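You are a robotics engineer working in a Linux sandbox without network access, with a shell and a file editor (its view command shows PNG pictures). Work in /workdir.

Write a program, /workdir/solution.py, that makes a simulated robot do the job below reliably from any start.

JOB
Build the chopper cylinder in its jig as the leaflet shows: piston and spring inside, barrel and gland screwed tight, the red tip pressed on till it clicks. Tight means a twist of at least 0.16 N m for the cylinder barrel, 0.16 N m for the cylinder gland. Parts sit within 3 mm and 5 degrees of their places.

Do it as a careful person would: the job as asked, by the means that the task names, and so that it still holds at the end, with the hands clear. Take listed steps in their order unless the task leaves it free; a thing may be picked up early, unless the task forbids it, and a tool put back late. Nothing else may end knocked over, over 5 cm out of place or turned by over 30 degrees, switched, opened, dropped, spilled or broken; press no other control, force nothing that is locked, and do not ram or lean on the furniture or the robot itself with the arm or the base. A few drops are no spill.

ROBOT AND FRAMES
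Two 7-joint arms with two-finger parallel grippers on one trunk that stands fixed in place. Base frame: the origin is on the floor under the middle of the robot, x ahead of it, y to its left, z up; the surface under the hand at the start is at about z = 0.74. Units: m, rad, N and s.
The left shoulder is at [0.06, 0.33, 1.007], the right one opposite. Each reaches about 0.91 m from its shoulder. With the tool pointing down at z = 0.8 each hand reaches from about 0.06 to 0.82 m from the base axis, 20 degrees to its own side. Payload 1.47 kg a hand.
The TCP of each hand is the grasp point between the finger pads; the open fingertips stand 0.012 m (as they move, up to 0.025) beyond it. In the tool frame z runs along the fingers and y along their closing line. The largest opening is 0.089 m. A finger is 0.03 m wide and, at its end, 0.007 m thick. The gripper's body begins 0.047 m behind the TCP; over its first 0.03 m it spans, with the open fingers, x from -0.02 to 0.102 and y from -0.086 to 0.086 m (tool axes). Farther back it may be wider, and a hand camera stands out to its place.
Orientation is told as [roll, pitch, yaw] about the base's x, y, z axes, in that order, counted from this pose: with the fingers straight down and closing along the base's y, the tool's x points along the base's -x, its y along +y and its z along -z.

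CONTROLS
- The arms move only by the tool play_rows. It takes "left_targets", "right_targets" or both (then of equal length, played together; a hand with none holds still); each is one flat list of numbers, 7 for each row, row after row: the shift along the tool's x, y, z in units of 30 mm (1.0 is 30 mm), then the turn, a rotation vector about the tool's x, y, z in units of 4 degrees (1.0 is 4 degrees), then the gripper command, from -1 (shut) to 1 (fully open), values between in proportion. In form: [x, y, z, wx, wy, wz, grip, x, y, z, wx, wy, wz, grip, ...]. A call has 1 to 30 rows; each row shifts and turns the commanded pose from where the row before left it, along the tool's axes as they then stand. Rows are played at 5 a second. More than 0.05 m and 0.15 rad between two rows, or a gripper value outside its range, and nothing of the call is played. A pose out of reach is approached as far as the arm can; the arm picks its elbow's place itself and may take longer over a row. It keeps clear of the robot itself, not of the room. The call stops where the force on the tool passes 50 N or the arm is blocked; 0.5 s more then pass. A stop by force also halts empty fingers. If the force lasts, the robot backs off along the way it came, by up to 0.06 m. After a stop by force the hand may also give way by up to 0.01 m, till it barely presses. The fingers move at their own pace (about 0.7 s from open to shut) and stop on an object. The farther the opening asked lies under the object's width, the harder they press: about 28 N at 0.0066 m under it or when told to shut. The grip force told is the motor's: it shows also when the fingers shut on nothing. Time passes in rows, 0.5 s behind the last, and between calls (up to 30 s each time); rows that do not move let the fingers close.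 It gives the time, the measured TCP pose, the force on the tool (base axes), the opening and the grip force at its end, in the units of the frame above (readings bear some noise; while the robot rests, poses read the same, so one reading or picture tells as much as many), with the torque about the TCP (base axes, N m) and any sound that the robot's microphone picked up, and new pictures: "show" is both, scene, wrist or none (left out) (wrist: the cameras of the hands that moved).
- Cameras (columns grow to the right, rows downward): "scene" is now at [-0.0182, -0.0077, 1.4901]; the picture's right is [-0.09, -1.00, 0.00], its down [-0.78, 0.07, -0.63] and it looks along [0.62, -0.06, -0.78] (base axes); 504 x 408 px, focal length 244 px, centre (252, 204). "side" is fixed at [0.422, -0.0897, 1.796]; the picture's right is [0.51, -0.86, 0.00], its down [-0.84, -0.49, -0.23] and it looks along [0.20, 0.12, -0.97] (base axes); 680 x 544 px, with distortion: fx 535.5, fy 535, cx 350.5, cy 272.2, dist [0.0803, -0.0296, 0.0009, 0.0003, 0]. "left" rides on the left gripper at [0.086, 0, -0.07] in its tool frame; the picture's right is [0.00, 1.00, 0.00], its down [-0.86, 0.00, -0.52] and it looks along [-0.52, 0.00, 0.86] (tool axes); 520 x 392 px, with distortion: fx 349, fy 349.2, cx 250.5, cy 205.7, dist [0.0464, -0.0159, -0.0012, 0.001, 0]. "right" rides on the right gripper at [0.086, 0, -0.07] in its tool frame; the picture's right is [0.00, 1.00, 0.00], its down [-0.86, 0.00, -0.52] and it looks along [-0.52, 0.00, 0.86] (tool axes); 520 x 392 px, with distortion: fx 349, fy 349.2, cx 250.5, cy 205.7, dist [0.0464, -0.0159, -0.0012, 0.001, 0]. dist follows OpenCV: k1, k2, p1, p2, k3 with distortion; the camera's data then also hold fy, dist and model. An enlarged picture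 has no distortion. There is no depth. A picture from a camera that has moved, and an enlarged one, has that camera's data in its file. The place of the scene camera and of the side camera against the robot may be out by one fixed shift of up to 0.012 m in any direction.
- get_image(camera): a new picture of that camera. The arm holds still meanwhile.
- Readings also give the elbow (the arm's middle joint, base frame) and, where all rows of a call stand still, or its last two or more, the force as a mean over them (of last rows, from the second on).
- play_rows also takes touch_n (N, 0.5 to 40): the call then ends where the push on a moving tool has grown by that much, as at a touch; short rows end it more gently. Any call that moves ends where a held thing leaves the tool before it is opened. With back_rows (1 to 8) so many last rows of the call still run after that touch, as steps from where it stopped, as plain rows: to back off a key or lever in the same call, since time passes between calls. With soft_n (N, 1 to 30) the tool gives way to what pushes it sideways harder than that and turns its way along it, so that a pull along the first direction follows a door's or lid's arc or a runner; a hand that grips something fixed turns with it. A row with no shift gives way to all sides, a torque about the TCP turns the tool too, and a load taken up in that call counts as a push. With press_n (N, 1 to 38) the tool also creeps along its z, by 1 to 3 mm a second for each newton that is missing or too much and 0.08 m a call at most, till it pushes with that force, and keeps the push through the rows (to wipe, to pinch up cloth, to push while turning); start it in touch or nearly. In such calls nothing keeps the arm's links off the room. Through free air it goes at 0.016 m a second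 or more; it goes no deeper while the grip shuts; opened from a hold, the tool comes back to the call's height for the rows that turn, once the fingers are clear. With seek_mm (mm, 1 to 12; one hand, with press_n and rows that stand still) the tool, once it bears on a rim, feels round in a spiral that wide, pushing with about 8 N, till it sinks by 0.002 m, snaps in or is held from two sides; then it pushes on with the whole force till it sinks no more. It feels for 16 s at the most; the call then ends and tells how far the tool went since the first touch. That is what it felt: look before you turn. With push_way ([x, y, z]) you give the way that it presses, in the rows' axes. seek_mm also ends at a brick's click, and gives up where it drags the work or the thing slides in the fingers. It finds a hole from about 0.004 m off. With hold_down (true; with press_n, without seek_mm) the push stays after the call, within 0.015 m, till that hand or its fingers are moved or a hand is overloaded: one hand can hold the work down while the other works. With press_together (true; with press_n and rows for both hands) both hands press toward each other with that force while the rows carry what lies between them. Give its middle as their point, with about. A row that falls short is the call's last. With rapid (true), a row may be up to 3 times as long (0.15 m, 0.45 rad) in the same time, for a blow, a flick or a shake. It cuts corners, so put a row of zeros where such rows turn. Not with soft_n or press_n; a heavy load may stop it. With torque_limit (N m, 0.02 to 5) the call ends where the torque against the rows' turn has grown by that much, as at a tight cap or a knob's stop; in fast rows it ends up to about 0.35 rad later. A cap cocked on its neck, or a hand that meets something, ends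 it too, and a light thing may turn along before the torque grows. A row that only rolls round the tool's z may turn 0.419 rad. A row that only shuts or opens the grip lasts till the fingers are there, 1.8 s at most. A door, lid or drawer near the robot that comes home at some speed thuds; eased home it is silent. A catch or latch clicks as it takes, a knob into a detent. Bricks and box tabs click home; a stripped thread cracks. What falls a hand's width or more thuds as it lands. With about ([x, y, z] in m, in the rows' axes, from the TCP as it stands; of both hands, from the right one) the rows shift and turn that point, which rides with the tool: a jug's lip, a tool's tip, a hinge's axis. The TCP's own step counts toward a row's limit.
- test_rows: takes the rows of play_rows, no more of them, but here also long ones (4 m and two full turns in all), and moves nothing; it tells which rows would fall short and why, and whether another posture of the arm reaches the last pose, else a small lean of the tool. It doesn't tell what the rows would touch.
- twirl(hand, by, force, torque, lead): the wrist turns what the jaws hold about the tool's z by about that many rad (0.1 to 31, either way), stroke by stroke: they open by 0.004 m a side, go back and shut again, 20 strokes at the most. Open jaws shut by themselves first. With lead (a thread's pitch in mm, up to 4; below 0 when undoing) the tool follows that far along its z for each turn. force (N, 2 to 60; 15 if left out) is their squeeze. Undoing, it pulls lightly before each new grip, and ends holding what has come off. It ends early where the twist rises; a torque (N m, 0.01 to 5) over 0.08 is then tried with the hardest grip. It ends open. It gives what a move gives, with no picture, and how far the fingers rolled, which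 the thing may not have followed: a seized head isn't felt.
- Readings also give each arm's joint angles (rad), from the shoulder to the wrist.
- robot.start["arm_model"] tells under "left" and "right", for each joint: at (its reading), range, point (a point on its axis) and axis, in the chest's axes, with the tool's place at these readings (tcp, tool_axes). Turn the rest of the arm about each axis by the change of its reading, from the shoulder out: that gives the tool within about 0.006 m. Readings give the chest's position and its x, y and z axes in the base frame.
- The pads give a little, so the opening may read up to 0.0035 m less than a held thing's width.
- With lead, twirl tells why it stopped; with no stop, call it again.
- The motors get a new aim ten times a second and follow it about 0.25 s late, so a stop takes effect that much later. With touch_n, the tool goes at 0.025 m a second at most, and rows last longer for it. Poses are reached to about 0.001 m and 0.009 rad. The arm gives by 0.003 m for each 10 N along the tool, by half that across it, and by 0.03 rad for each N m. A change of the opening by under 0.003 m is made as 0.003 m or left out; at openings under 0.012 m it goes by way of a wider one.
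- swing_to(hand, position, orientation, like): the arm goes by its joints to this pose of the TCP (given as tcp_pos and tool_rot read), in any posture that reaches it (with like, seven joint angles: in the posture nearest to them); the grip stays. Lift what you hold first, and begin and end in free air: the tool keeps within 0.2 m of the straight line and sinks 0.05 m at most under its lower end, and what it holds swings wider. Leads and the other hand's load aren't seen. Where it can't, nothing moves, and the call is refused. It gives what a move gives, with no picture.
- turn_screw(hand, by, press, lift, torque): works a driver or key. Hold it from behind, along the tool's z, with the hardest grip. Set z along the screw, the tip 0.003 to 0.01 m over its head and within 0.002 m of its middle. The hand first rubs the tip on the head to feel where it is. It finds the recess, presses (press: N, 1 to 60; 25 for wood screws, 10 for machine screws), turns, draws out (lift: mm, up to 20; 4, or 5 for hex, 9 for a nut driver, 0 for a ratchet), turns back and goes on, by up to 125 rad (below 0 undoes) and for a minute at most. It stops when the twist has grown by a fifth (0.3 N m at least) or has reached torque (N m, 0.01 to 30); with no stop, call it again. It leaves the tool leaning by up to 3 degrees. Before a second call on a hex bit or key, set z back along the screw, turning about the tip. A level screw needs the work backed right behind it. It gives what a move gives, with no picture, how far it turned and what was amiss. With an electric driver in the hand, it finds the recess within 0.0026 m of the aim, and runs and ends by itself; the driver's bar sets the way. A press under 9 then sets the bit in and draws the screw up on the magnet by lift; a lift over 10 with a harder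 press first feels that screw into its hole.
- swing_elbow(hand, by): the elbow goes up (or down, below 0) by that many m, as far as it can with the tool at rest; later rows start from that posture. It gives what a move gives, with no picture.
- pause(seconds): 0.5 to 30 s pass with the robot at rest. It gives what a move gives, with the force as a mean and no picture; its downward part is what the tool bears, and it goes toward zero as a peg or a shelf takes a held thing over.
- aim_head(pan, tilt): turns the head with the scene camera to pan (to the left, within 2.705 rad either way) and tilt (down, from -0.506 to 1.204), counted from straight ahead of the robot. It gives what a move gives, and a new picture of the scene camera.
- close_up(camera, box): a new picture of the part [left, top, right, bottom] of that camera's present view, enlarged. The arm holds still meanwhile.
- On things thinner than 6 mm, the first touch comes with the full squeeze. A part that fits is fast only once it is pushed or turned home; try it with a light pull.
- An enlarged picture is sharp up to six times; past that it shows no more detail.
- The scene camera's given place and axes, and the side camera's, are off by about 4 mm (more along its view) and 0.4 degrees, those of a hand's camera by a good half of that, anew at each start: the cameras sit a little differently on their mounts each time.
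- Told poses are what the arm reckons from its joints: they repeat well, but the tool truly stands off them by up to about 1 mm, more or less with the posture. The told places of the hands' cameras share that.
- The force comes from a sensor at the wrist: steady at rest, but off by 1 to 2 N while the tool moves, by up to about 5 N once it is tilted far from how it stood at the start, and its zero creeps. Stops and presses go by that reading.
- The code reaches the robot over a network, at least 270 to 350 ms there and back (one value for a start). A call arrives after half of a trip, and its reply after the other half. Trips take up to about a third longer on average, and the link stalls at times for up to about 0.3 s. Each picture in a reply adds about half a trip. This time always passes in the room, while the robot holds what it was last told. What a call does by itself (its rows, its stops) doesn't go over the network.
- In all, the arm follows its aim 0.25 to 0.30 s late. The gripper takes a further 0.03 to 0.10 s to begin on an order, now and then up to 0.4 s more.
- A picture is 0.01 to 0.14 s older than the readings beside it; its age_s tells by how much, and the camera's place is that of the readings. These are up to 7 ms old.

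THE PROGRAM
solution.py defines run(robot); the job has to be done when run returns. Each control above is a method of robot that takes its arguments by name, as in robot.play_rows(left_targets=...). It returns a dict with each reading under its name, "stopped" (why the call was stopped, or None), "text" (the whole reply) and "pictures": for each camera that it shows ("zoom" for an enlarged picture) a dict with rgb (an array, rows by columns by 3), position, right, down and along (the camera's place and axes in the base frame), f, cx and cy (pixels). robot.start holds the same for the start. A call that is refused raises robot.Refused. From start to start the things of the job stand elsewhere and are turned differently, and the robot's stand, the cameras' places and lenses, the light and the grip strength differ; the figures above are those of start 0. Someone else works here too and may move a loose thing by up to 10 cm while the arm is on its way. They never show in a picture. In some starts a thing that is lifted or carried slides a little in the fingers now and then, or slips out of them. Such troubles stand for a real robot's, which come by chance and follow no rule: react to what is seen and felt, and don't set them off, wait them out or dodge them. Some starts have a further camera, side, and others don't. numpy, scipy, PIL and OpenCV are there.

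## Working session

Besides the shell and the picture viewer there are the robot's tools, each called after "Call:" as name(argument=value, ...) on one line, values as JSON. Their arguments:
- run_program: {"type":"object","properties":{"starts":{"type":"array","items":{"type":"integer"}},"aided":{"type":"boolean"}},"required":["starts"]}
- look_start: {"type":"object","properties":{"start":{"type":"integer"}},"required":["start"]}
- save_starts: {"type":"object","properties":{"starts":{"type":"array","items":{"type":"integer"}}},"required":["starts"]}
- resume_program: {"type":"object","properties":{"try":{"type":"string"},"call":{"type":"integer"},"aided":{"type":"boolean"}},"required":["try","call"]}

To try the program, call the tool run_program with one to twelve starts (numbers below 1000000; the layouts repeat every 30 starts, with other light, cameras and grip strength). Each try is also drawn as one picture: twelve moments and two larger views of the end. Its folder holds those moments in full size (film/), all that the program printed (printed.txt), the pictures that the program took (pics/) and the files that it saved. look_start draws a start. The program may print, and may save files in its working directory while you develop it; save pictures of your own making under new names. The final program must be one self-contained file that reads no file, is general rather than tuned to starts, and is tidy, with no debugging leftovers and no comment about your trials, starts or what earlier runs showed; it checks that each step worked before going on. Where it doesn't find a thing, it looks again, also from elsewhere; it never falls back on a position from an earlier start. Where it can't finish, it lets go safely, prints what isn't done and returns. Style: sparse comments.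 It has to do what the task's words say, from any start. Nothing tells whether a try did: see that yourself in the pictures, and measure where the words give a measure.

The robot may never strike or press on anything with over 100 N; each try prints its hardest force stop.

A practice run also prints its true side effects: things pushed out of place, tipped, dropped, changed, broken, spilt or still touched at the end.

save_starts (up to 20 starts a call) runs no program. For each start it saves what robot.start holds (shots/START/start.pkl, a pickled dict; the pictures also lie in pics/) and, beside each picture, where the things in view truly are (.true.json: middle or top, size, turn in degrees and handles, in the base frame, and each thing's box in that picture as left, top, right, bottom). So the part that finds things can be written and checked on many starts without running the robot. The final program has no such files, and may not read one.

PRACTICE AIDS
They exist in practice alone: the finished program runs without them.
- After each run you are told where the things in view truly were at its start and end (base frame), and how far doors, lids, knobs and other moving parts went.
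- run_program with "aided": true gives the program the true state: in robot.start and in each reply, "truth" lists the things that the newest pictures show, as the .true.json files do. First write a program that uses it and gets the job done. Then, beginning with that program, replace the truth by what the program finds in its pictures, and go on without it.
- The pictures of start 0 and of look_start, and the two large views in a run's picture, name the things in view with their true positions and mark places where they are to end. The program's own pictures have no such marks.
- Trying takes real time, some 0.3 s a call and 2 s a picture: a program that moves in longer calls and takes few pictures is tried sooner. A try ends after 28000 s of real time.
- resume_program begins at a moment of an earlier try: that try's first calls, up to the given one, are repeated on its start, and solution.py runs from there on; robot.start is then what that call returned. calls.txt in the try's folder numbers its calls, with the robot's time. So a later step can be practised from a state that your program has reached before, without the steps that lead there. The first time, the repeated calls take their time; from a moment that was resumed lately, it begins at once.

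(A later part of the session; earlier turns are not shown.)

```bash
cd /workdir && cat src/4_job.py
```

```text
def upright_grip(name, low, yaw, lean):
    """Tool pose that grips a standing part with the lowest finger corner level with the point low on its axis."""
    R, bite = tool_axes(yaw, lean), 0.010
    pinch = low + UP * (bite * np.cos(lean) + 0.015 * abs(np.sin(lean)))
    return pinch - (finger_reach(PARTS[name].width) - bite) * R[:, 2], R


def grips(name, pose):
    """Tool poses that take a part, in one set for each lean."""
    part = PARTS[name]
    if stance(pose) != "lying":
        low = pose.base + (UP * part.bare if stance(pose) == "upright" else pose.axis * (part.height - 0.003))
        for lean in np.radians([0, -7, 7, -14, 14, -21, 21, -28, 28]):
            yield lean, [upright_grip(name, low, yaw, lean) for yaw in YAWS]
        return
    pinch = pose.base + part.waist * pose.axis
    for side, lean in product((0, np.pi), np.radians([45, 37, 30, 24, 18, 9, 0, -12, -24])):
        bite = min(0.014, (pinch[2] - TABLE - 0.002 - 0.015 * abs(np.sin(lean))) / np.cos(lean))
        R = tool_axes(np.arctan2(pose.axis[1], pose.axis[0]) + side, lean)
        if bite > 0.002:
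            yield lean, [(pinch - (finger_reach(part.width) - bite) * R[:, 2], R)]


def in_hand(name, pose, p, R, either_way=False):
    """A part's pose in the tool frame once the jaws have centred it, counted from its handier end if either will do."""
    held = Pose((pose.base - p) @ R * [1, 0, 1], unit(pose.axis @ R * [1, 0, 1]))
    return min(held, reversed_pose(name, held), key=lambda h: abs(upright_lean(h) + 0.4)) if either_way else held


def landing(held):
    """A cost for how a held part would come to rest on the bench, and the tool's lean for that."""
    options = []
    for quarters in range(-2, 3):
        wanted = upright_lean(held) - quarters * np.pi / 2
        lean = np.clip(wanted, -1.15, 0.5)
        options.append((3 * abs(quarters) + 3 * abs(wanted - lean) + 9 * (abs(wanted - lean) > 0.43), lean))
    return min(options)


class Job:
    def __init__(self, robot):
        self.link, self.bench = Link(robot), Bench()
        self.hands = [Hand(self.link, self.bench, side) for side in ("left", "right")]
        self.scene, self.scene_shift = Camera(self.link, "scene"), np.zeros(3)
        self.done, self.setbacks = [], 0

    def send(self, hand, q):
        """Takes one hand to a posture, with the other out of the way."""
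        for other in self.hands:
            other.goal = q if other is hand else None
            if other is not hand:
                other.park()
        hand.travel(q)

    def survey(self, pan=0.0):
        """Looks over the whole bench with the head; gives the names of the parts seen."""
        bench = self.bench
        for hand in self.hands:
            hand.park()
        lens = Lens.of(self.link.call("aim_head", pan=pan, tilt=0.85)["pictures"]["scene"])
        tiles = product(((0.6, bench.FAR), (bench.NEAR, 0.62)), ((-bench.SIDE, 0.01), (-0.01, bench.SIDE)))
        shots = [self.scene.shoot(lens.project(np.array(list(product(xs, ys, [TABLE]))))) for xs, ys in tiles]
        view, centre = bench.stitch(shots, self.scene_shift), np.array([0.6, 0.0, TABLE])
        if bench.boss is None:
            boss = view.boss(centre)
            if not boss:
                return []
            bench.place_jig(view, boss[1])
        bench.chart(view)
        seen = {name: bench.spot(view, name, centre) for name in PARTS if name not in bench.built}
        seen = {name: pose for name, pose in seen.items() if pose}
        for name, pose in seen.items():
            bench.note(name, pose)
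        return list(seen)

    def calibrate(self, hand):
        """Looks at the boss from several sides to learn its place and the true mount of the hand's camera."""
        boss, sights, used = self.bench.boss, [], []
        yaws, leans = np.array(list(product(YAWS, np.radians([0, -12, 12, -24, 24])))).T
        axes = np.array([tool_axes(*a) for a in zip(yaws, leans)])
        for distance in (0.19, 0.10, 0.10, 0.19, 0.12, 0.16, 0.14):
            q, cost = hand.rate((boss - distance * axes[:, :, 2])[:, None], axes, hand.opening)
            cost += leans ** 2 + 0.5 * hand.effort(q) + sum(0.5 * (1 + np.cos(yaws - a)) ** 2 for a in used)
            best = np.argmin(cost)
            if len(sights) == 4 or np.isinf(cost[best]):
                continue
            used.append(yaws[best])
            self.send(hand, q[best])
            wide = hand.view().boss(boss)
            view = wide and hand.view(ring_points([(0.032, -0.004)], Pose(wide[1], UP)))
            found = wide and view.boss(wide[1])
            if found:
                sights.append((view.lens, found[0]))
                boss = found[1]
        if len(sights) < 3:
            raise Trouble(f"the {hand.side} hand's camera does not find the jig")

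        def residual(x):
            pose = Pose(np.r_[boss[:2] + x[:2], BOSS_TOP], UP)
            misfits = np.ravel([lens.corrected(x[2:]).misfit(hull, ring_points(BOSS, pose)) for lens, hull in sights])
            return np.r_[0.2 * np.arcsinh(misfits / 0.3), x[2:4] / 0.002, x[4:] / 0.004]

        x = least_squares(residual, np.zeros(8), x_scale=0.002).x
        hand.boss, hand.camera.error = np.r_[boss[:2] + x[:2], BOSS_TOP], x[2:]

    def prepare(self):
        for pan in (0.0, 0.2, -0.2):
            if self.bench.boss is None:
                self.survey(pan)
        if self.bench.boss is None:
            raise Trouble("the jig is not in sight")
        for hand in self.hands:
            if hand.boss is None:
                hand.jaws(OPEN)
                self.calibrate(hand)
                self.scene_shift += hand.boss - self.bench.boss
                self.bench.shift(hand.boss - self.bench.boss)

    def look(self, hand, name):
        """Notes the loose parts in the hand's view; tells whether the named one is among them."""
        bench = self.bench
        p, R = hand.pose()
        view, near = hand.view(), p + R[:, 2] * (p[2] - TABLE) / -R[2, 2]
        seen = {other: bench.spot(view, other, near) for other in PARTS if other not in bench.built}
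        for other, pose in seen.items():
            if pose and (other == name or apart(other, pose, bench.parts.get(other, pose)) < 0.16):
                bench.note(other, pose)
        return bool(seen[name])

    def measure(self, hand, name):
        """Notes the exact pose of a part under the hand; tells whether it is where it was."""
        expected = self.bench.parts[name]
        rings = solid_rings(name) if stance(expected) == "lying" else PARTS[name].outline
        view = hand.view(ring_points([(r + 0.012, z) for r, z in rings], expected))
        pose = self.bench.spot(view, name, expected.base)
        if pose:
            self.bench.note(name, pose, close=True)
        return bool(pose) and not differs(name, pose, expected, 0.007)

    def search(self, name):
        """Looks for a part with the head, then with the hands from all over the bench."""
        if name in self.survey():
            return
        places = [np.array([x, y, TABLE]) for x, y in product((0.46, 0.62, 0.78), (-0.33, -0.11, 0.11, 0.33))]
        last = self.bench.parts.pop(name, None)
        if last:
            places = sorted([last.base, *places], key=lambda place: np.linalg.norm(place - last.base))
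        for place in places:
            hand = self.face(place, 0.21, (0.0, -0.25, 0.25, -0.5))
            if hand and self.look(hand, name):
                return
        raise Trouble(f"the {name} is nowhere to be seen")

    def face(self, point, distance, leans):
        """Points the handier hand at a place and gives it, or None if neither gets there."""
        axes, options = np.array([tool_axes(*a) for a in product(YAWS, leans)]), []
        for hand in self.hands:
            q, cost = hand.rate((point - distance * axes[:, :, 2])[:, None], axes, hand.opening)
            cost += hand.effort(q)
            options.append((cost.min(), hand, q[np.argmin(cost)]))
        cost, hand, q = min(options, key=lambda option: option[0])
        if np.isfinite(cost):
            self.send(hand, q)
            return hand

    def in_place(self, name):
        """Looks into the jig and tells whether a part is there."""
        hand = self.face(self.bench.boss + UP * 0.06, 0.11, SIGNS[name][4] + np.array([0.0, 0.1, -0.1]))
        if not hand:
            raise Trouble("no hand can look into the jig")
        view = hand.view(ring_points([(0.035, 0.01), (0.02, 0.12)], Pose(hand.boss, UP)))
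        return view.share(name, hand.boss) > SIGNS[name][3]

    def entry(self, hand, name, held):
        """The best way to bring a held part into place: cost, first posture, track and tool axes."""
        part, lean = PARTS[name], upright_lean(held)
        corners = np.array([(x, 0, finger_reach(part.width)) for x in (-0.015, 0.015)])
        if not -1.3 < lean < 0.55 or ((corners - held.base) @ held.axis).min() < part.sunk:
            return np.inf, None, None, None
        axes = np.array([tool_axes(yaw, lean) for yaw in YAWS])
        seat = hand.boss + UP * part.seat - axes @ held.base
        clear = 0.02 + (ROD_TOP if "piston" in self.bench.built else BOSS_TOP + part.rim)
        mouth = seat + UP * (clear - BOSS_TOP - part.seat)
        tracks = np.stack([mouth + UP * max(0.01, SAFE - clear), mouth, seat], 1)
        q, cost = hand.rate(tracks, axes, part.width + PLAY, skip=[*self.bench.built, name])
        best = np.argmin(cost + (hand.effort(q) if hand.part else 0))
        return cost[best] + 2 * max(0, -lean - 1.1), q[best], tracks[best], axes[best]

    def choose_grip(self, name):
        """The hand, first posture, track and tool axes of the best way to take a part."""
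        pose, options = self.bench.parts[name], []
        for hand, (lean, poses) in product(self.hands, grips(name, pose)):
            p, axes = (np.array(v) for v in zip(*poses))
            tracks = np.stack([p - axes[:, :, 2] * (SAFE - TABLE) / np.cos(lean), p], 1)
            q, cost = hand.rate(tracks, axes, PARTS[name].width + PLAY, skip=[name])
            cost += hand.effort(q)
            best = np.argmin(cost)
            if np.isfinite(cost[best]):
                held = in_hand(name, pose, p[best], axes[best], name in self.bench.either_way)
                onward = min(self.entry(hand, name, held)[0] + 2.5 * (lean + 0.05) ** 2, 3.5 + landing(held)[0])
                options.append((cost[best] + onward, hand, q[best], tracks[best], axes[best]))
        return min(options, key=lambda option: option[0])[1:] if options else None

    def make_room(self, name):
        """Moves the nearest loose part away from one that the fingers can't get at."""
        parts = self.bench.parts
        gaps = {other: np.linalg.norm(middle(other, pose) - middle(name, parts[name]))
                for other, pose in parts.items() if other != name and other not in self.bench.built}
        for other in sorted(gaps, key=gaps.get):
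            if gaps[other] < 0.13 and self.choose_grip(other):
                return self.put_down(self.pick(other))
        del parts[name]
        raise Trouble(f"the {name} is out of reach")

    def close_in(self, name):
        """Brings open fingers just above a part; gives the hand, or None if the way has to be planned afresh."""
        bench = self.bench
        if name not in bench.parts:
            self.search(name)
        choice = self.choose_grip(name)
        if not choice:
            return self.make_room(name)
        hand, q, track, R = choice
        (hover, grip), assumed, opening = track, bench.parts[name], PARTS[name].width + PLAY
        self.send(hand, q)
        if not self.look(hand, name):
            hand.shun()
            return self.search(name)
        if differs(name, bench.parts[name], assumed, 0.005):
            return None
        if np.isinf(hand.rate(track[None], R[None], opening, [name], least=0.0)[1][0]):
            return hand.shun()
        top = ring_points(solid_rings(name), assumed)[:, 2].max()
        hand.jaws(opening)
        hand.approach(grip - R[:, 2] * (top + 0.034 + 0.015 * abs(R[2, 0]) - grip[2]) / -R[2, 2], R)
        if self.measure(hand, name):
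            return hand
        hand.shun()
        hand.move(hover, R)

    def pick(self, name):
        """Takes a part and lifts it; gives the hand."""
        hand = next(filter(None, (self.close_in(name) for _ in range(6))), None)
        if not hand:
            raise Trouble(f"the {name} can't be pinned down")
        pose, R = self.bench.parts[name], hand.pose()[1]
        grip, R = min((grip for _, poses in grips(name, pose) for grip in poses),
                      key=lambda grip: np.linalg.norm(grip[1] - R))
        hand.approach(grip, R)
        hand.jaws(0)
        if not hand.holds(name):
            raise Trouble(f"the fingers missed the {name}")
        hand.part, hand.held = name, in_hand(name, pose, *hand.pose(), name in self.bench.either_way)
        del self.bench.parts[name], self.bench.close[name]
        hand.move(grip + R[:, 2] * (SAFE - TABLE) / R[2, 2], R)
        return hand

    def put_down(self, hand):
        """Sets the held part on a free place that both hands reach, upright if the grip allows."""
        name, held, lean = hand.part, hand.held, landing(hand.held)[1]
        places = np.array(list(product(np.arange(0.40, 0.61, 0.04), np.arange(-0.16, 0.17, 0.04), [TABLE])))
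        room = np.minimum(self.bench.clearance(places[:, None] + UP * 0.02, np.zeros(1)),
                          self.bench.lookup(self.bench.top, places) - 0.04)
        price = np.maximum(0, 1 - room / 0.08) * 4 + 3 * np.linalg.norm(places[:, :2] - [0.5, 0], axis=1)
        keep = [i for i in np.argsort(price)[:16] if room[i] > 0.035]
        body = np.vstack([ring_points(solid_rings(name), held),
                          list(product((-0.018, 0.018), [0], [finger_reach(PARTS[name].width) + 0.002]))])
        height = -(body @ tool_axes(0, lean)[2]).min()
        axes = np.array([tool_axes(yaw, lean) for _ in keep for yaw in YAWS]).reshape(-1, 3, 3)
        rest = np.repeat(places[keep], len(YAWS), 0) - axes @ middle(name, held) * [1, 1, 0] + UP * height
        away = rest - axes[:, :, 2] * 0.06 + UP * 0.01
        tracks = np.stack([rest + UP * (SAFE - TABLE), rest, away, away + UP * 0.1], 1)
        q, cost = hand.rate(tracks, axes, PARTS[name].width + PLAY)
        cost += hand.effort(q) + np.repeat(price[keep], len(YAWS))
        if not np.isfinite(cost).any():
            raise Trouble(f"there is no free place for the {name}")
        best = np.argmin(cost)
        self.send(hand, q[best])
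        hand.approach(rest[best] + UP * 0.024, axes[best])
        if not hand.move(rest[best] - UP * 0.012, axes[best], step=0.002, touch_n=3):
            raise Trouble(f"the {name} did not come down on the bench")
        pose = hand.held_pose()
        axis = UP if pose.axis[2] > 0.7 else -UP if pose.axis[2] < -0.7 else unit(pose.axis * [1, 1, 0])
        hand.part, self.bench.parts[name] = None, resting(name, middle(name, pose)[:2], axis)
        hand.jaws(PARTS[name].width + PLAY)
        hand.play(hand.rows([(p, axes[best]) for p in tracks[best, 2:]]))

    def turn_over(self, hand):
        """Notes that the held part is the wrong way up."""
        hand.held = reversed_pose(hand.part, hand.held)
        self.bench.either_way.discard(hand.part)

    def gauge(self, hand):
        """Feels the boss with the barrel's rim, to learn just how far the barrel stands out of the fingers."""
        R = hand.pose()[1]
        aside = hand.boss - R @ hand.held.base + 0.012 * R[:, 1]
        hand.approach(aside + UP * 0.016)
        if not hand.move(aside - UP * 0.009, step=0.002, touch_n=2):
            raise Trouble("the barrel does not meet the foot")
        error = hand.held_pose().base[2] - BOSS_TOP
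        hand.held = hand.held._replace(base=hand.held.base - error * hand.held.axis)
        hand.move(hand.pose()[0] + UP * 0.011)

    def insert(self, hand):
        """Brings the held part into its place and lets go; tells whether it went in."""
        name, part = hand.part, PARTS[hand.part]
        cost, q, track, R = self.entry(hand, name, hand.held)
        if np.isinf(cost):
            return False
        hover, mouth, seat = track
        self.send(hand, q)
        hand.approach(mouth, R)

        def over(height):
            return hand.boss + UP * height - hand.pose()[1] @ hand.held.base

        def proud():
            return hand.held_pose().base[2] - BOSS_TOP - part.seat

        if name == "barrel":
            self.gauge(hand)
        for height in (part.rim + 0.011, part.rim + 0.004, part.seat - (0.0 if name == "spring" else 0.008)):
            if hand.move(over(height), step=0.002, touch_n=3):
                break
        if proud() > 0.002:
            hand.press(8, rows=min(30, 8 + int(proud() / 0.003)))
        if proud() > part.slack:
            hand.press(8, rows=2, seek_mm=4)
        seated = proud() < part.slack
        if name == "barrel" and proud() < -0.003:
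            # The barrel's ends look alike, but only one takes the foot's thread; the other slips over it.
            seated = False
            self.turn_over(hand)
        if seated:
            hand.part = None
            self.bench.build_in(name)
            hand.jaws(part.width + PLAY)
        p, R = hand.pose()
        hand.play(hand.rows([(np.r_[p[:2], mouth[2]], R), (hover, R)], step=0.01))
        return seated

    def choose_sweep(self, name):
        """The hand, first posture, first yaw, span and lean of the best stroke around a part in the jig."""
        part, options = PARTS[name], []
        yaws = np.linspace(0, -2 * np.pi, 48, endpoint=False)
        for hand, lean in product(self.hands, np.radians([0, -6, 6, -12, 12, -18, 18])):
            low = hand.boss + UP * (part.seat + part.bare - 0.002)
            p, axes = (np.array(v) for v in zip(*[upright_grip(name, low, yaw, lean) for yaw in yaws]))
            q, cost = hand.rate(np.stack([p - 0.07 * axes[:, :, 2], p], 1), axes, part.width + PLAY, self.bench.built)
            for first, steps in product(range(48), (20, 16, 12, 8, 5)):
                window = (first + np.arange(steps + 1)) % 48
                if np.abs(np.diff(q[window], axis=0)).max() < 0.5:
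                    price = cost[window].mean() + 0.3 * cost[window].max() + 4 * lean ** 2 + 8 / steps
                    price += 0.5 * hand.effort(q[[first]])[0]
                    options.append((price, hand, q[first], yaws[first], steps * 2 * np.pi / 48, lean))
        best = min(options, key=lambda option: option[0])
        if np.isinf(best[0]):
            raise Trouble(f"no hand has room to turn the {name}")
        return best[1:]

    def screw(self, name):
        """Turns a part down its thread stroke by stroke, then tightens it in small steps by the twist felt."""
        part = PARTS[name]
        hand, q, yaw, span, lean = self.choose_sweep(name)
        low = hand.boss + UP * (part.seat + part.bare - 0.002)

        def at(angle):
            return upright_grip(name, low - UP * PITCH * angle / (2 * np.pi), yaw - angle, lean)

        def angle():
            x = hand.pose()[1][:, 0]
            return (yaw - np.arctan2(-x[1], -x[0]) + 1.0) % (2 * np.pi) - 1.0

        def arc(goal):
            return hand.rows([at(a) for a in np.linspace(angle(), goal, int(abs(goal - angle()) / 0.135) + 2)[1:]])

        def twist():
            return (hand.read("torque") + np.cross(hand.pose()[0] - low, hand.read("contact_force")))[2]

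        self.send(hand, q)
        hand.jaws(part.width + PLAY)
        hand.approach(*at(0))
        turned, snug, peak = 0.0, False, 0.0
        while turned < 5 * 2 * np.pi:
            idle = twist()
            hand.jaws(0)
            if not hand.holds(name):
                raise Trouble(f"the {name} is not where it should be turned")
            if snug:
                peak = 0.0
                for step in np.arange(0.05, min(span, 0.7), 0.05):
                    hand.move(*at(angle() + 0.05))
                    peak = max(peak, twist() - idle)
                    if peak > TWIST_AIMED or (step > 0.22 and peak < 0.06):
                        break
                snug = peak > 0.06
            else:
                snug = hand.play(arc(span), torque_limit=0.1)
            turned += max(angle(), 0.5)
            hand.jaws(part.width + PLAY)
            if peak > 1.25 * TWIST_NEEDED:
                break
            hand.play(arc(0))
        p, R = hand.pose()
        if peak < 0.06:
            self.take_off(hand, name)
            raise Trouble(f"the {name} does not take the thread")
        hand.move(p - 0.07 * R[:, 2])
        if peak <= 1.25 * TWIST_NEEDED:
            raise Trouble(f"the {name} does not come tight")

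    def take_off(self, hand, name):
        """Lifts off a part that spins freely between the fingers, to try its other end."""
        hand.jaws(0)
        self.bench.built.remove(name)
        hand.part, hand.held = name, in_hand(name, self.bench.parts.pop(name), *hand.pose())
        self.turn_over(hand)
        hand.move(hand.pose()[0] + UP * 0.085, step=0.01)

    def square(self, name):
        """Pinches a part from two sides, so that it stands straight."""
        part = PARTS[name]
        hand, q, yaw, span, lean = self.choose_sweep(name)
        self.send(hand, q)
        hand.jaws(part.width + PLAY)
        for angle in (0, min(span, np.pi / 2)):
            hand.approach(*upright_grip(name, hand.boss + UP * (part.seat + part.bare), yaw - angle, lean))
            hand.jaws(0)
            there = hand.holds(name)
            hand.jaws(part.width + PLAY)
            if not there:
                self.bench.built.remove(name)
                raise Trouble(f"the {name} has come off")
        hand.move(hand.pose()[0] + UP * 0.035)

    def click(self):
        """Presses on the tip with shut fingers till it has clicked home."""
        options = []
        for hand, lean in product(self.hands, np.radians([0, -8, 8, -16, 16, -24])):
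            axes = np.array([tool_axes(yaw, lean) for yaw in YAWS])
            corner = [0.012 * np.sign(lean), 0, finger_reach(0)]
            home = hand.boss + UP * (PARTS["tip"].home + PARTS["tip"].height + 0.003 * abs(lean)) - axes @ corner
            q, cost = hand.rate(np.stack([home + UP * 0.03, home], 1), axes, 0.0, self.bench.built)
            best = np.argmin(cost + hand.effort(q))
            options.append((cost[best] + 5 * lean ** 2, hand, q[best], home[best], axes[best]))
        cost, hand, q, home, R = min(options, key=lambda option: option[0])
        if np.isinf(cost):
            raise Trouble("no hand has room to press the tip")
        self.send(hand, q)
        hand.jaws(0)
        hand.approach(home + UP * 0.012, R)
        if not hand.move(home - UP * 0.004, R, step=0.002, touch_n=3):
            raise Trouble("the tip is not under the fingers")
        hand.heard = ""
        for force in (20, 29, 38):
            if "snap" not in hand.heard:
                hand.press(force, rows=8)
        if "snap" not in hand.heard:
            hand.move(hand.pose()[0] - UP * 0.006, step=0.001)
        clicked = "snap" in hand.heard or hand.pose()[0][2] - home[2] < 0.001
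        hand.move(home + UP * 0.06, step=0.01)
        if not clicked:
            raise Trouble("the tip has not clicked home")

    def fit(self, name):
        """Builds one part in; it is set down and taken afresh till the grip suits."""
        bench = self.bench
        if self.setbacks and name not in bench.built and self.in_place(name):
            bench.build_in(name)
        for _ in range(6):
            if name not in bench.built:
                hand = self.pick(name)
                if not self.insert(hand):
                    self.put_down(hand)
        if name not in bench.built:
            raise Trouble(f"the {name} won't go in")
        if name in THREADED:
            self.screw(name)
        elif name == "tip":
            self.square(name)
            self.click()
        elif not self.in_place(name):
            bench.built.remove(name)
            raise Trouble(f"the {name} is not in the barrel")

    def let_go(self):
        """Sets down what is held and lifts the hands off the work."""
        for hand in self.hands:
            p, R = hand.pose()
            if p[2] < SAFE + 0.08:
                if not hand.part:
                    hand.jaws(max(hand.opening, hand.read("gripper_width") + PLAY / 2))
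                hand.move(p + (UP if hand.part else -R[:, 2]) * (SAFE + 0.08 - p[2]), touch_n=8)
            if hand.part:
                self.put_down(hand)

    def withdraw(self):
        self.let_go()
        for hand in self.hands:
            hand.park()

    def attempt(self, step, *arguments):
        """Runs a step, and after trouble again from a safe state."""
        for hand in self.hands:
            hand.shunned = []
        for self.setbacks in range(TRIES):
            try:
                if self.setbacks:
                    self.let_go()
                return step(*arguments)
            except Trouble as trouble:
                if self.setbacks == TRIES - 1:
                    raise
                print(f"Trying again: {trouble}.")
                for hand in self.hands:
                    hand.shun()

    def build(self):
        self.attempt(self.prepare)
        for name in PARTS:
            self.attempt(self.fit, name)
            self.done.append(name)


def run(robot):
    job = Job(robot)
    try:
        job.build()
        print("The cylinder is built.")
    except Trouble as trouble:
        print(f"Stopped: {trouble}. Not done: {', '.join(name for name in PARTS if name not in job.done)}.")
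    try:
        job.attempt(job.withdraw)
    except Trouble as trouble:
        print(f"The hands are not parked: {trouble}.")
```

```bash
cd /workdir && cat dev/dbg.py dev/inhand_log.py dev/signs_log.py dev/lib.py; ls runs/020_start6; cat runs/020_start6/log.txt | cut -c1-220 | head -150
```

```text
# ---- development logging ----
import pickle, time, traceback
np.set_printoptions(precision=4, suppress=True, linewidth=200)
_log = open('log.txt', 'w', buffering=1)
_rec = open('rec.pkl', 'wb')
_names = {'barrel': 'cylinder barrel', 'piston': 'piston with rod', 'spring': 'return spring', 'gland': 'cylinder gland', 'tip': 'rod tip', 'foot': 'cylinder foot'}
_state = dict(n=0, truth={}, tag='')
def say(*a): print(*a, file=_log)
_link_call = Link.call
def _call(self, tool, **k):
    try:
        reply = _link_call(self, tool, **k)
    except Refusal as e:
        say('      refused', tool, e); raise
    self.readings.update(reply); _state['n'] += 1
    for t in reply.get('truth') or []:
        _state['truth'][t['name']] = dict(t, n=_state['n'])
    side = k.get('hand') or ('left' if 'left_targets' in k else 'right' if 'right_targets' in k else None)
    if side:
        r = self.readings
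        extra = [x for x in reply['text'].split('\n') if not x.startswith(('time', 'left_', 'right_', 'chest', 'head', 'left joints', 'right joints', 'stops so far'))]
        opts = {a: b for a, b in k.items() if a in ('touch_n', 'press_n', 'seek_mm', 'torque_limit')}
        say(f"      [{_state['n']}] {r['time']} {tool[:5]} {side[0]} n={len(k.get(side + '_targets', [])) // 7} {opts or ''} p={r[side + '_tcp_pos']} F={r[side + '_contact_force']} Tz={r[side + '_torque'][2]} w={r[side + '_gripper_width']}", ' | '.join(e[:150] for e in extra))
    for cam, pic in (reply.get('pictures') or {}).items():
        if cam == 'zoom':
            pickle.dump(dict(n=_state['n'], tag=_state['tag'], camera=k.get('camera'), png=cv2.imencode('.png', pic['rgb'][..., ::-1])[1], lens=tuple(Lens.of(pic)), truth=reply.get('truth'),
                             read={a: b for a, b in self.readings.items() if a not in ('pictures', 'text', 'arm_model', 'truth')}, error=_state.get('job') and {h.side: h.camera.error for h in _state['job'].hands},
                             held=_state.get('job') and {h.side: h.part and (h.part, tuple(h.held)) for h in _state['job'].hands}), _rec); _rec.flush()
            say(f"      [{_state['n']}] picture {k.get('camera')} {_state['tag']}")
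    return reply
Link.call = _call
def truth_of(name):
    t = _state['truth'].get(_names[name])
    return t if t and _state['n'] - t['n'] < 2 else None
def versus(name, pose):
    t = truth_of(name)
    if t is None or pose is None: return ''
    return f"true {t['centre']} tilt {t['tilt']} yaw {t['yaw']} err_mm {((middle(name, pose) - t['centre']) * 1000).round(1)} axis {pose.axis.round(2)}"
def wrap(cls, method, after=None):
    inner = getattr(cls, method)
    def outer(self, *a, **k):
        label = ' '.join(x.side if isinstance(x, Hand) else x for x in a if isinstance(x, (Hand, str)))
        old, _state['tag'] = _state['tag'], f'{method} {label}'
        if cls is Job: _state['job'] = self
        say(f'> {method} {label}'); t = time.process_time()
        try:
            out = inner(self, *a, **k)
        except Trouble as e:
            say(f'! {method}: {e}'); raise
        finally:
            _state['tag'] = old
        if after: say(f'< {method} {label} ({time.process_time() - t:.1f}s)', after(self, out, *a))
        return out
    setattr(cls, method, outer)
def _lean(R): return np.degrees(np.arctan2(-R[2, 0], -R[2, 2])).round()
def _yaw(R): return np.degrees(np.arctan2(R[1, 1], R[0, 1]) - np.pi / 2).round() % 360
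wrap(Job, 'survey', lambda s, o, *a: '\n'.join([str(o) + str(s.bench.boss) + str(s.bench.jig_axes[:, 0] if s.bench.boss is not None else '')] + [f'    {n} {versus(n, p)}' for n, p in s.bench.parts.items()]))
wrap(Job, 'calibrate', lambda s, o, h: f"boss {h.boss} error {h.camera.error * 1000} foot {(_state['truth'].get('cylinder foot') or {}).get('centre')}")
wrap(Job, 'look', lambda s, o, h, n: f'{o} {versus(n, s.bench.parts.get(n))}')
wrap(Job, 'measure', lambda s, o, h, n: f'{bool(o)} {versus(n, s.bench.parts.get(n))}')
wrap(Job, 'choose_grip', lambda s, o, n: o and f'{o[0].side} yaw {_yaw(o[3])} lean {_lean(o[3])} q {o[1].round(2)}')
wrap(Job, 'choose_sweep', lambda s, o, n: f'{o[0].side} {np.degrees(o[2:]).round()} q {o[1].round(2)}')
for m in ('search', 'pick', 'put_down', 'screw', 'click', 'let_go'): wrap(Job, m)
wrap(Job, 'insert', lambda s, o, h: o)
_run = run
def run(robot):
    pickle.dump({k: v for k, v in robot.start.items()}, open('start.pkl', 'wb'))
    try:
        _run(robot)
    except Exception:
        say(traceback.format_exc()); raise
def _peek(hand, tag):
    if hand.part:
        old, _state['tag'] = _state['tag'], f'inhand {hand.side} {hand.part} {tag}'
        hand.view(ring_points([(r + 0.012, z) for r, z in PARTS[hand.part].outline], hand.held_pose()))
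        say('  inhand', tag, hand.part, versus(hand.part, hand.held_pose())); _state['tag'] = old
_move, _travel = Hand.move, Hand.travel
def _move2(self, *a, **k):
    if self.part and _state['tag'].startswith('pick'):
        _peek(self, 'gripped'); out = _move(self, *a, **k); _peek(self, 'lifted'); return out
    return _move(self, *a, **k)
def _travel2(self, goal):
    _travel(self, goal); _peek(self, 'carried')
Hand.move, Hand.travel = _move2, _travel2
_share = View.share
def _share2(self, name, boss):
    say('  shares', name, {n: round(float(_share(self, n, boss)), 2) for n in PARTS}); return _share(self, name, boss)
View.share = _share2
wrap(Job, 'in_place', lambda s, o, n: o)
for m in ("square", "gauge", 'take_off', 'turn_over', 'make_room'): wrap(Job, m)
exec(open('/workdir/src/1_geometry.py').read()+open('/workdir/src/2_vision.py').read()+open('/workdir/src/3_hand.py').read()+open('/workdir/src/4_job.py').read())
import pickle,glob,sys,time,json
np.set_printoptions(precision=2,suppress=True,linewidth=200)
NAMES={'barrel': 'cylinder barrel', 'piston': 'piston with rod', 'spring': 'return spring', 'gland': 'cylinder gland', 'tip': 'rod tip', 'foot': 'cylinder foot'}
def recs(d):
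    out=[];gains={}
    with open(d+'/rec.pkl','rb') as f:
        while True:
            try: r=pickle.load(f)
            except EOFError: break
            r['rgb']=cv2.imdecode(r['png'],1)[...,::-1]; r['lens']=Lens(*r['lens']); r['run']=d.split('/')[-1]
            r['wide']=r['camera']!='scene' and r['lens'].f<400
            if r['wide'] or r['camera'] not in gains: gains[r['camera']]=white_balance(r['rgb'])
            r['gains']=gains[r['camera']]; r['T']={k:t for k,v in NAMES.items() for t in (r['truth'] or []) if t['name']==v}
            out.append(r)
    return out
def runs(p): return sorted(glob.glob(f'/workdir/runs/{p}*'),key=lambda s:(s.split('/')[-1][:3],int(s.split('start')[-1])))
def view(r,corrected=True):
    e=r['error'][r['camera']] if corrected and r['camera']!='scene' and r['error'] else np.zeros(6)
    return View(r['rgb'],r['lens'].corrected(e),r['gains'])
def tool(r,side=None):
    s=side or r['camera']; return np.array(r['read'][s+'_tcp_pos']),Rotation.from_euler('xyz',r['read'][s+'_tool_rot']).as_matrix()@TOOL_DOWN
def montage(ims,cols,size=(260,196),out='/workdir/m.png'):
    ims=[cv2.resize(np.ascontiguousarray(i),size,interpolation=cv2.INTER_AREA) for i in ims]
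    while len(ims)%cols: ims.append(ims[0]*0)
    cv2.imwrite(out,np.vstack([np.hstack(ims[i:i+cols]) for i in range(0,len(ims),cols)])[...,::-1])
calls.txt
film
film.png
log.txt
pics
printed.txt
rec.pkl
solution.py
start.pkl
> survey 
      [1] 3.5 swing l n=0  p=[0.2478, 0.5488, 0.9975] F=[0.4, 0.1, -0.2] Tz=0.0 w=0.0887 
      [2] 6.0 swing r n=0  p=[0.2477, -0.5488, 0.9977] F=[0.1, -0.3, 0.1] Tz=0.0 w=0.0887 
      [4] picture scene survey 
      [5] picture scene survey 
      [6] picture scene survey 
      [7] picture scene survey 
< survey  (1.0s) ['barrel', 'piston', 'spring', 'gland', 'tip'][0.6507 0.0555 0.784 ][ 0. -1.  0.]
    barrel true [0.519, 0.01, 0.76] tilt 90 yaw 8.0 err_mm [17.7  5.7  0. ] axis [0.99 0.12 0.  ]
    piston true [0.505, 0.075, 0.792] tilt 0 yaw 47.0 err_mm [14.2  6.   0. ] axis [0. 0. 1.]
    spring true [0.596, 0.229, 0.758] tilt 0 yaw -76.0 err_mm [18.7  8.6  0. ] axis [0. 0. 1.]
    gland true [0.611, 0.157, 0.753] tilt 0 yaw 173.0 err_mm [19.   6.8 -0.2] axis [0. 0. 1.]
    tip true [0.652, -0.049, 0.749] tilt 0 yaw 133.0 err_mm [19.1  4.8  0. ] axis [0. 0. 1.]
      [8] 12.2 play_ l n=1  p=[0.2485, 0.5488, 0.9976] F=[0.3, 0.1, -0.2] Tz=0.0 w=0.0887 
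> calibrate left
      [9] 15.7 swing l n=0  p=[0.6508, 0.0563, 0.9736] F=[0.3, 0.0, -0.2] Tz=0.0 w=0.0887 
      [10] picture left calibrate left
      [11] picture left calibrate left
      [12] 21.9 swing l n=0  p=[0.6275, 0.0516, 0.8837] F=[0.4, -0.1, -0.2] Tz=0.0 w=0.0887 
      [13] picture left calibrate left
      [14] picture left calibrate left
      [15] 26.5 swing l n=0  p=[0.6323, 0.0468, 0.8844] F=[-0.1, 0.2, -0.4] Tz=0.0 w=0.0887 
      [16] picture left calibrate left
      [17] picture left calibrate left
      [18] 32.5 swing l n=0  p=[0.6324, 0.0517, 0.9737] F=[0.2, 0.4, -0.1] Tz=0.01 w=0.0887 
      [19] picture left calibrate left
      [20] picture left calibrate left
< calibrate left (1.1s) boss [0.6302 0.0499 0.784 ] error [-2.0749  1.9958 -1.2011 -2.1048 -1.2625 -0.0982] foot [0.624, 0.05, 0.768]
      [21] 35.1 play_ r n=1  p=[0.248, -0.5487, 0.9976] F=[-0.2, 0.0, -0.3] Tz=0.0 w=0.0887 
> calibrate right
      [22] 37.7 swing l n=0  p=[0.2479, 0.5483, 0.9971] F=[0.5, 0.3, -0.2] Tz=0.0 w=0.0887 
      [23] 41.1 swing r n=0  p=[0.6207, 0.0103, 0.9712] F=[0.0, 0.3, -0.1] Tz=0.0 w=0.0887 
      [24] picture right calibrate right
      [25] picture right calibrate right
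      [26] 47.4 swing r n=0  p=[0.6283, 0.0469, 0.8846] F=[-0.1, -0.3, -0.2] Tz=0.01 w=0.0887 
      [27] picture right calibrate right
      [28] picture right calibrate right
      [29] 54.8 swing r n=0  p=[0.6292, 0.0551, 0.8837] F=[0.1, 0.0, -0.5] Tz=0.0 w=0.0887 
      [30] picture right calibrate right
      [31] picture right calibrate right
      [32] 60.8 swing r n=0  p=[0.5946, 0.0511, 0.9697] F=[0.1, -0.2, 0.0] Tz=0.01 w=0.0887 
      [33] picture right calibrate right
      [34] picture right calibrate right
< calibrate right (0.9s) boss [0.6298 0.0511 0.784 ] error [-0.2227 -3.1881 -3.8942  1.3465  1.4919  1.3163] foot [0.624, 0.05, 0.768]
> pick barrel
> choose_grip barrel
< choose_grip barrel (0.6s) right yaw 187.0 lean 18.0 q [0.53 0.83 0.04 1.03 0.1  1.57 0.43]
      [35] 64.6 swing r n=0  p=[0.5573, 0.0167, 0.8896] F=[-0.2, 0.1, 0.8] Tz=-0.01 w=0.0887 
> look right barrel
      [36] picture right look right barrel
< look right barrel (0.3s) True true [0.519, 0.01, 0.76] tilt 90 yaw 8.0 err_mm [0.2 1.3 0. ] axis [ 0.99  0.14 -0.  ]
> choose_grip barrel
< choose_grip barrel (0.5s) left yaw 8.0 lean 37.0 q [ 0.93  0.05 -0.03  2.34 -1.01  0.66 -1.3 ]
      [37] 69.0 swing r n=0  p=[0.2479, -0.5486, 0.9974] F=[-0.1, -0.1, -0.3] Tz=0.0 w=0.0887 
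      [38] 72.2 swing l n=0  p=[0.4217, -0.0028, 0.8902] F=[0.6, -0.1, 0.0] Tz=0.02 w=0.0887 
> look left barrel
      [39] picture left look left barrel
< look left barrel (0.4s) True true [0.519, 0.01, 0.76] tilt 90 yaw 8.0 err_mm [-0.6  1.   0. ] axis [ 0.99  0.17 -0.  ]
> choose_grip barrel
< choose_grip barrel (0.5s) left yaw 190.0 lean 24.0 q [0.4  0.87 0.08 0.96 0.18 1.65 0.61]
      [40] 76.9 swing l n=0  p=[0.5757, 0.0205, 0.8896] F=[0.5, -0.1, 0.0] Tz=-0.01 w=0.0887 
> look left barrel
      [41] picture left look left barrel
< look left barrel (0.5s) True true [0.519, 0.01, 0.76] tilt 90 yaw 8.0 err_mm [0.4 0.7 0. ] axis [ 0.99  0.14 -0.  ]
> choose_grip barrel
< choose_grip barrel (0.5s) right yaw 8.0 lean 37.0 q [ 0.77 -0.02  0.02  2.45 -1.16  0.4  -1.48]
      refused swing_to swing_to was refused (it found no way there; nothing moved)
      [42] 81.7 swing l n=0  p=[0.5237, 0.3956, 1.0158] F=[0.1, 0.0, -0.1] Tz=0.0 w=0.0887 
      [43] 84.4 swing l n=0  p=[0.2491, 0.5485, 0.9982] F=[0.2, -0.2, -0.1] Tz=0.0 w=0.0887 
      [44] 87.9 swing r n=0  p=[0.4227, -0.0034, 0.8901] F=[0.2, -0.3, 0.0] Tz=0.02 w=0.0887 
> look right barrel
      [45] picture right look right barrel
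< look right barrel (0.4s) True true [0.519, 0.01, 0.76] tilt 90 yaw 8.0 err_mm [-1.2  1.7  0. ] axis [ 0.99  0.17 -0.  ]
> choose_grip barrel
< choose_grip barrel (0.5s) left yaw 190.0 lean 24.0 q [0.4  0.87 0.08 0.97 0.18 1.65 0.61]
      [46] 92.3 swing r n=0  p=[0.248, -0.5487, 0.9975] F=[0.0, 0.4, 0.6] Tz=0.0 w=0.0887 
      [47] 95.2 swing l n=0  p=[0.5757, 0.0204, 0.8902] F=[0.0, -0.3, -0.3] Tz=-0.02 w=0.0887 
> look left barrel
      [48] picture left look left barrel
< look left barrel (0.5s) True true [0.519, 0.01, 0.76] tilt 90 yaw 8.0 err_mm [0.4 0.6 0. ] axis [ 0.99  0.14 -0.  ]
> choose_grip barrel
< choose_grip barrel (0.6s) left yaw 8.0 lean 37.0 q [ 0.93  0.05 -0.03  2.34 -1.01  0.66 -1.3 ]
      [49] 100.1 swing l n=0  p=[0.4227, -0.003, 0.8906] F=[0.5, -0.5, 0.0] Tz=0.06 w=0.0887 
> look left barrel
      [50] picture left look left barrel
< look left barrel (0.5s) True true [0.519, 0.01, 0.76] tilt 90 yaw 8.0 err_mm [-0.9  0.8  0. ] axis [ 0.99  0.17 -0.  ]
! pick: the barrel can't be pinned down
> let_go 
      [51] 103.2 play_ l n=1  p=[0.4224, -0.0031, 0.8898] F=[0.6, -0.4, 0.2] Tz=0.05 w=0.0887 
      [52] 106.2 play_ l n=2 {'touch_n': 8} p=[0.3926, -0.0076, 0.9303] F=[0.6, -0.3, -0.1] Tz=0.05 w=0.0887 
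> in_place barrel
      [53] 109.2 swing l n=0  p=[0.624, 0.0599, 0.9535] F=[0.1, -0.4, 0.1] Tz=0.01 w=0.0887 
      [54] picture left in_place barrel
  shares barrel {'barrel': 0.0, 'piston': 0.0, 'spring': 0.0, 'gland': 0.38, 'tip': 0.0}
< in_place barrel (0.1s) False
> pick barrel
> choose_grip barrel
< choose_grip barrel (0.5s) left yaw 190.0 lean 24.0 q [0.4  0.87 0.08 0.97 0.18 1.65 0.61]
      [55] 112.9 swing l n=0  p=[0.5743, 0.0198, 0.8896] F=[0.2, 0.1, -0.6] Tz=0.0 w=0.0887 
> look left barrel
      [56] picture left look left barrel
< look left barrel (0.5s) True true [0.519, 0.01, 0.76] tilt 90 yaw 8.0 err_mm [0.3 0.6 0. ] axis [ 0.99  0.14 -0.  ]
> choose_grip barrel
< choose_grip barrel (0.5s) right yaw 8.0 lean 37.0 q [ 0.77 -0.02  0.02  2.45 -1.16  0.4  -1.48]
      [57] 118.1 swing l n=0  p=[0.2487, 0.5478, 0.9974] F=[0.5, -0.3, -0.2] Tz=0.0 w=0.0887 
      [58] 121.0 swing r n=0  p=[0.4221, -0.0032, 0.8905] F=[0.2, -0.3, 0.5] Tz=0.04 w=0.0887 
> look right barrel
      [59] picture right look right barrel
< look right barrel (0.4s) True true [0.519, 0.01, 0.76] tilt 90 yaw 8.0 err_mm [-1.5  2.   0. ] axis [ 0.99  0.17 -0.  ]
> choose_grip barrel
< choose_grip barrel (0.5s) left yaw 190.0 lean 24.0 q [0.4  0.87 0.07 0.97 0.18 1.65 0.61]
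      [60] 125.4 swing r n=0  p=[0.2475, -0.5491, 0.9979] F=[0.0, 0.2, 0.3] Tz=-0.01 w=0.0887 
      [61] 129.0 swing l n=0  p=[0.5753, 0.0233, 0.8903] F=[0.0, 0.2, -0.4] Tz=0.01 w=0.0887 
> look left barrel
      [62] picture left look left barrel
< look left barrel (0.5s) True true [0.519, 0.01, 0.76] tilt 90 yaw 8.0 err_mm [0.4 0.5 0. ] axis [ 0.99  0.14 -0.  ]
> choose_grip barrel
< choose_grip barrel (0.5s) right yaw 8.0 lean 37.0 q [ 0.77 -0.02  0.02  2.46 -1.16  0.4  -1.48]
      [63] 134.3 swing l n=0  p=[0.2487, 0.5488, 0.9975] F=[0.5, -0.1, -0.1] Tz=0.0 w=0.0887 
      [64] 137.3 swing r n=0  p=[0.4222, -0.0035, 0.8902] F=[0.4, -0.5, -0.1] Tz=0.06 w=0.0887 
> look right barrel
      [65] picture right look right barrel
< look right barrel (0.4s) True true [0.519, 0.01, 0.76] tilt 90 yaw 8.0 err_mm [-1.   1.9  0. ] axis [0.99 0.17 0.  ]
> choose_grip barrel
< choose_grip barrel (0.5s) left yaw 190.0 lean 24.0 q [0.4  0.87 0.08 0.97 0.19 1.65 0.61]
      [66] 141.7 swing r n=0  p=[0.2479, -0.5491, 0.9975] F=[0.1, -0.7, 0.2] Tz=0.0 w=0.0887 
      [67] 145.4 swing l n=0  p=[0.5754, 0.0221, 0.89] F=[0.5, 0.2, -0.6] Tz=0.0 w=0.0887 
> look left barrel
      [68] picture left look left barrel
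< look left barrel (0.5s) True true [0.519, 0.01, 0.76] tilt 90 yaw 8.0 err_mm [0.2 0.6 0. ] axis [ 0.99  0.15 -0.  ]
> choose_grip barrel
< choose_grip barrel (0.5s) left yaw 8.0 lean 37.0 q [ 0.94  0.05 -0.03  2.34 -1.01  0.66 -1.3 ]
      [69] 150.3 swing l n=0  p=[0.4219, -0.0038, 0.8901] F=[0.4, 0.0, 0.1] Tz=0.02 w=0.0887 
> look left barrel
      [70] picture left look left barrel
< look left barrel (0.4s) True true [0.519, 0.01, 0.76] tilt 90 yaw 8.0 err_mm [-0.6  0.9  0. ] axis [0.99 0.17 0.  ]
! pick: the barrel can't be pinned down
> let_go 
      [71] 152.4 play_ l n=1  p=[0.4224, -0.0038, 0.8901] F=[0.6, -0.2, 0.1] Tz=0.04 w=0.0887 
      [72] 155.3 play_ l n=2 {'touch_n': 8} p=[0.3922, -0.0075, 0.9296] F=[0.8, -0.2, -0.3] Tz=0.03 w=0.0887 
> in_place barrel
      [73] 157.5 swing l n=0  p=[0.6249, 0.0612, 0.9538] F=[0.1, 0.1, -0.3] Tz=0.0 w=0.0887 
      [74] picture left in_place barrel
  shares barrel {'barrel': 0.0, 'piston': 0.0, 'spring': 0.0, 'gland': 0.44, 'tip': 0.0}
< in_place barrel (0.1s) False
> pick barrel
> choose_grip barrel
< choose_grip barrel (0.5s) left yaw 190.0 lean 24.0 q [0.4  0.87 0.08 0.96 0.19 1.65 0.61]
      [75] 161.1 swing l n=0  p=[0.5754, 0.0204, 0.8893] F=[0.0, 0.2, -0.1] Tz=0.0 w=0.0887 
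> look left barrel
```

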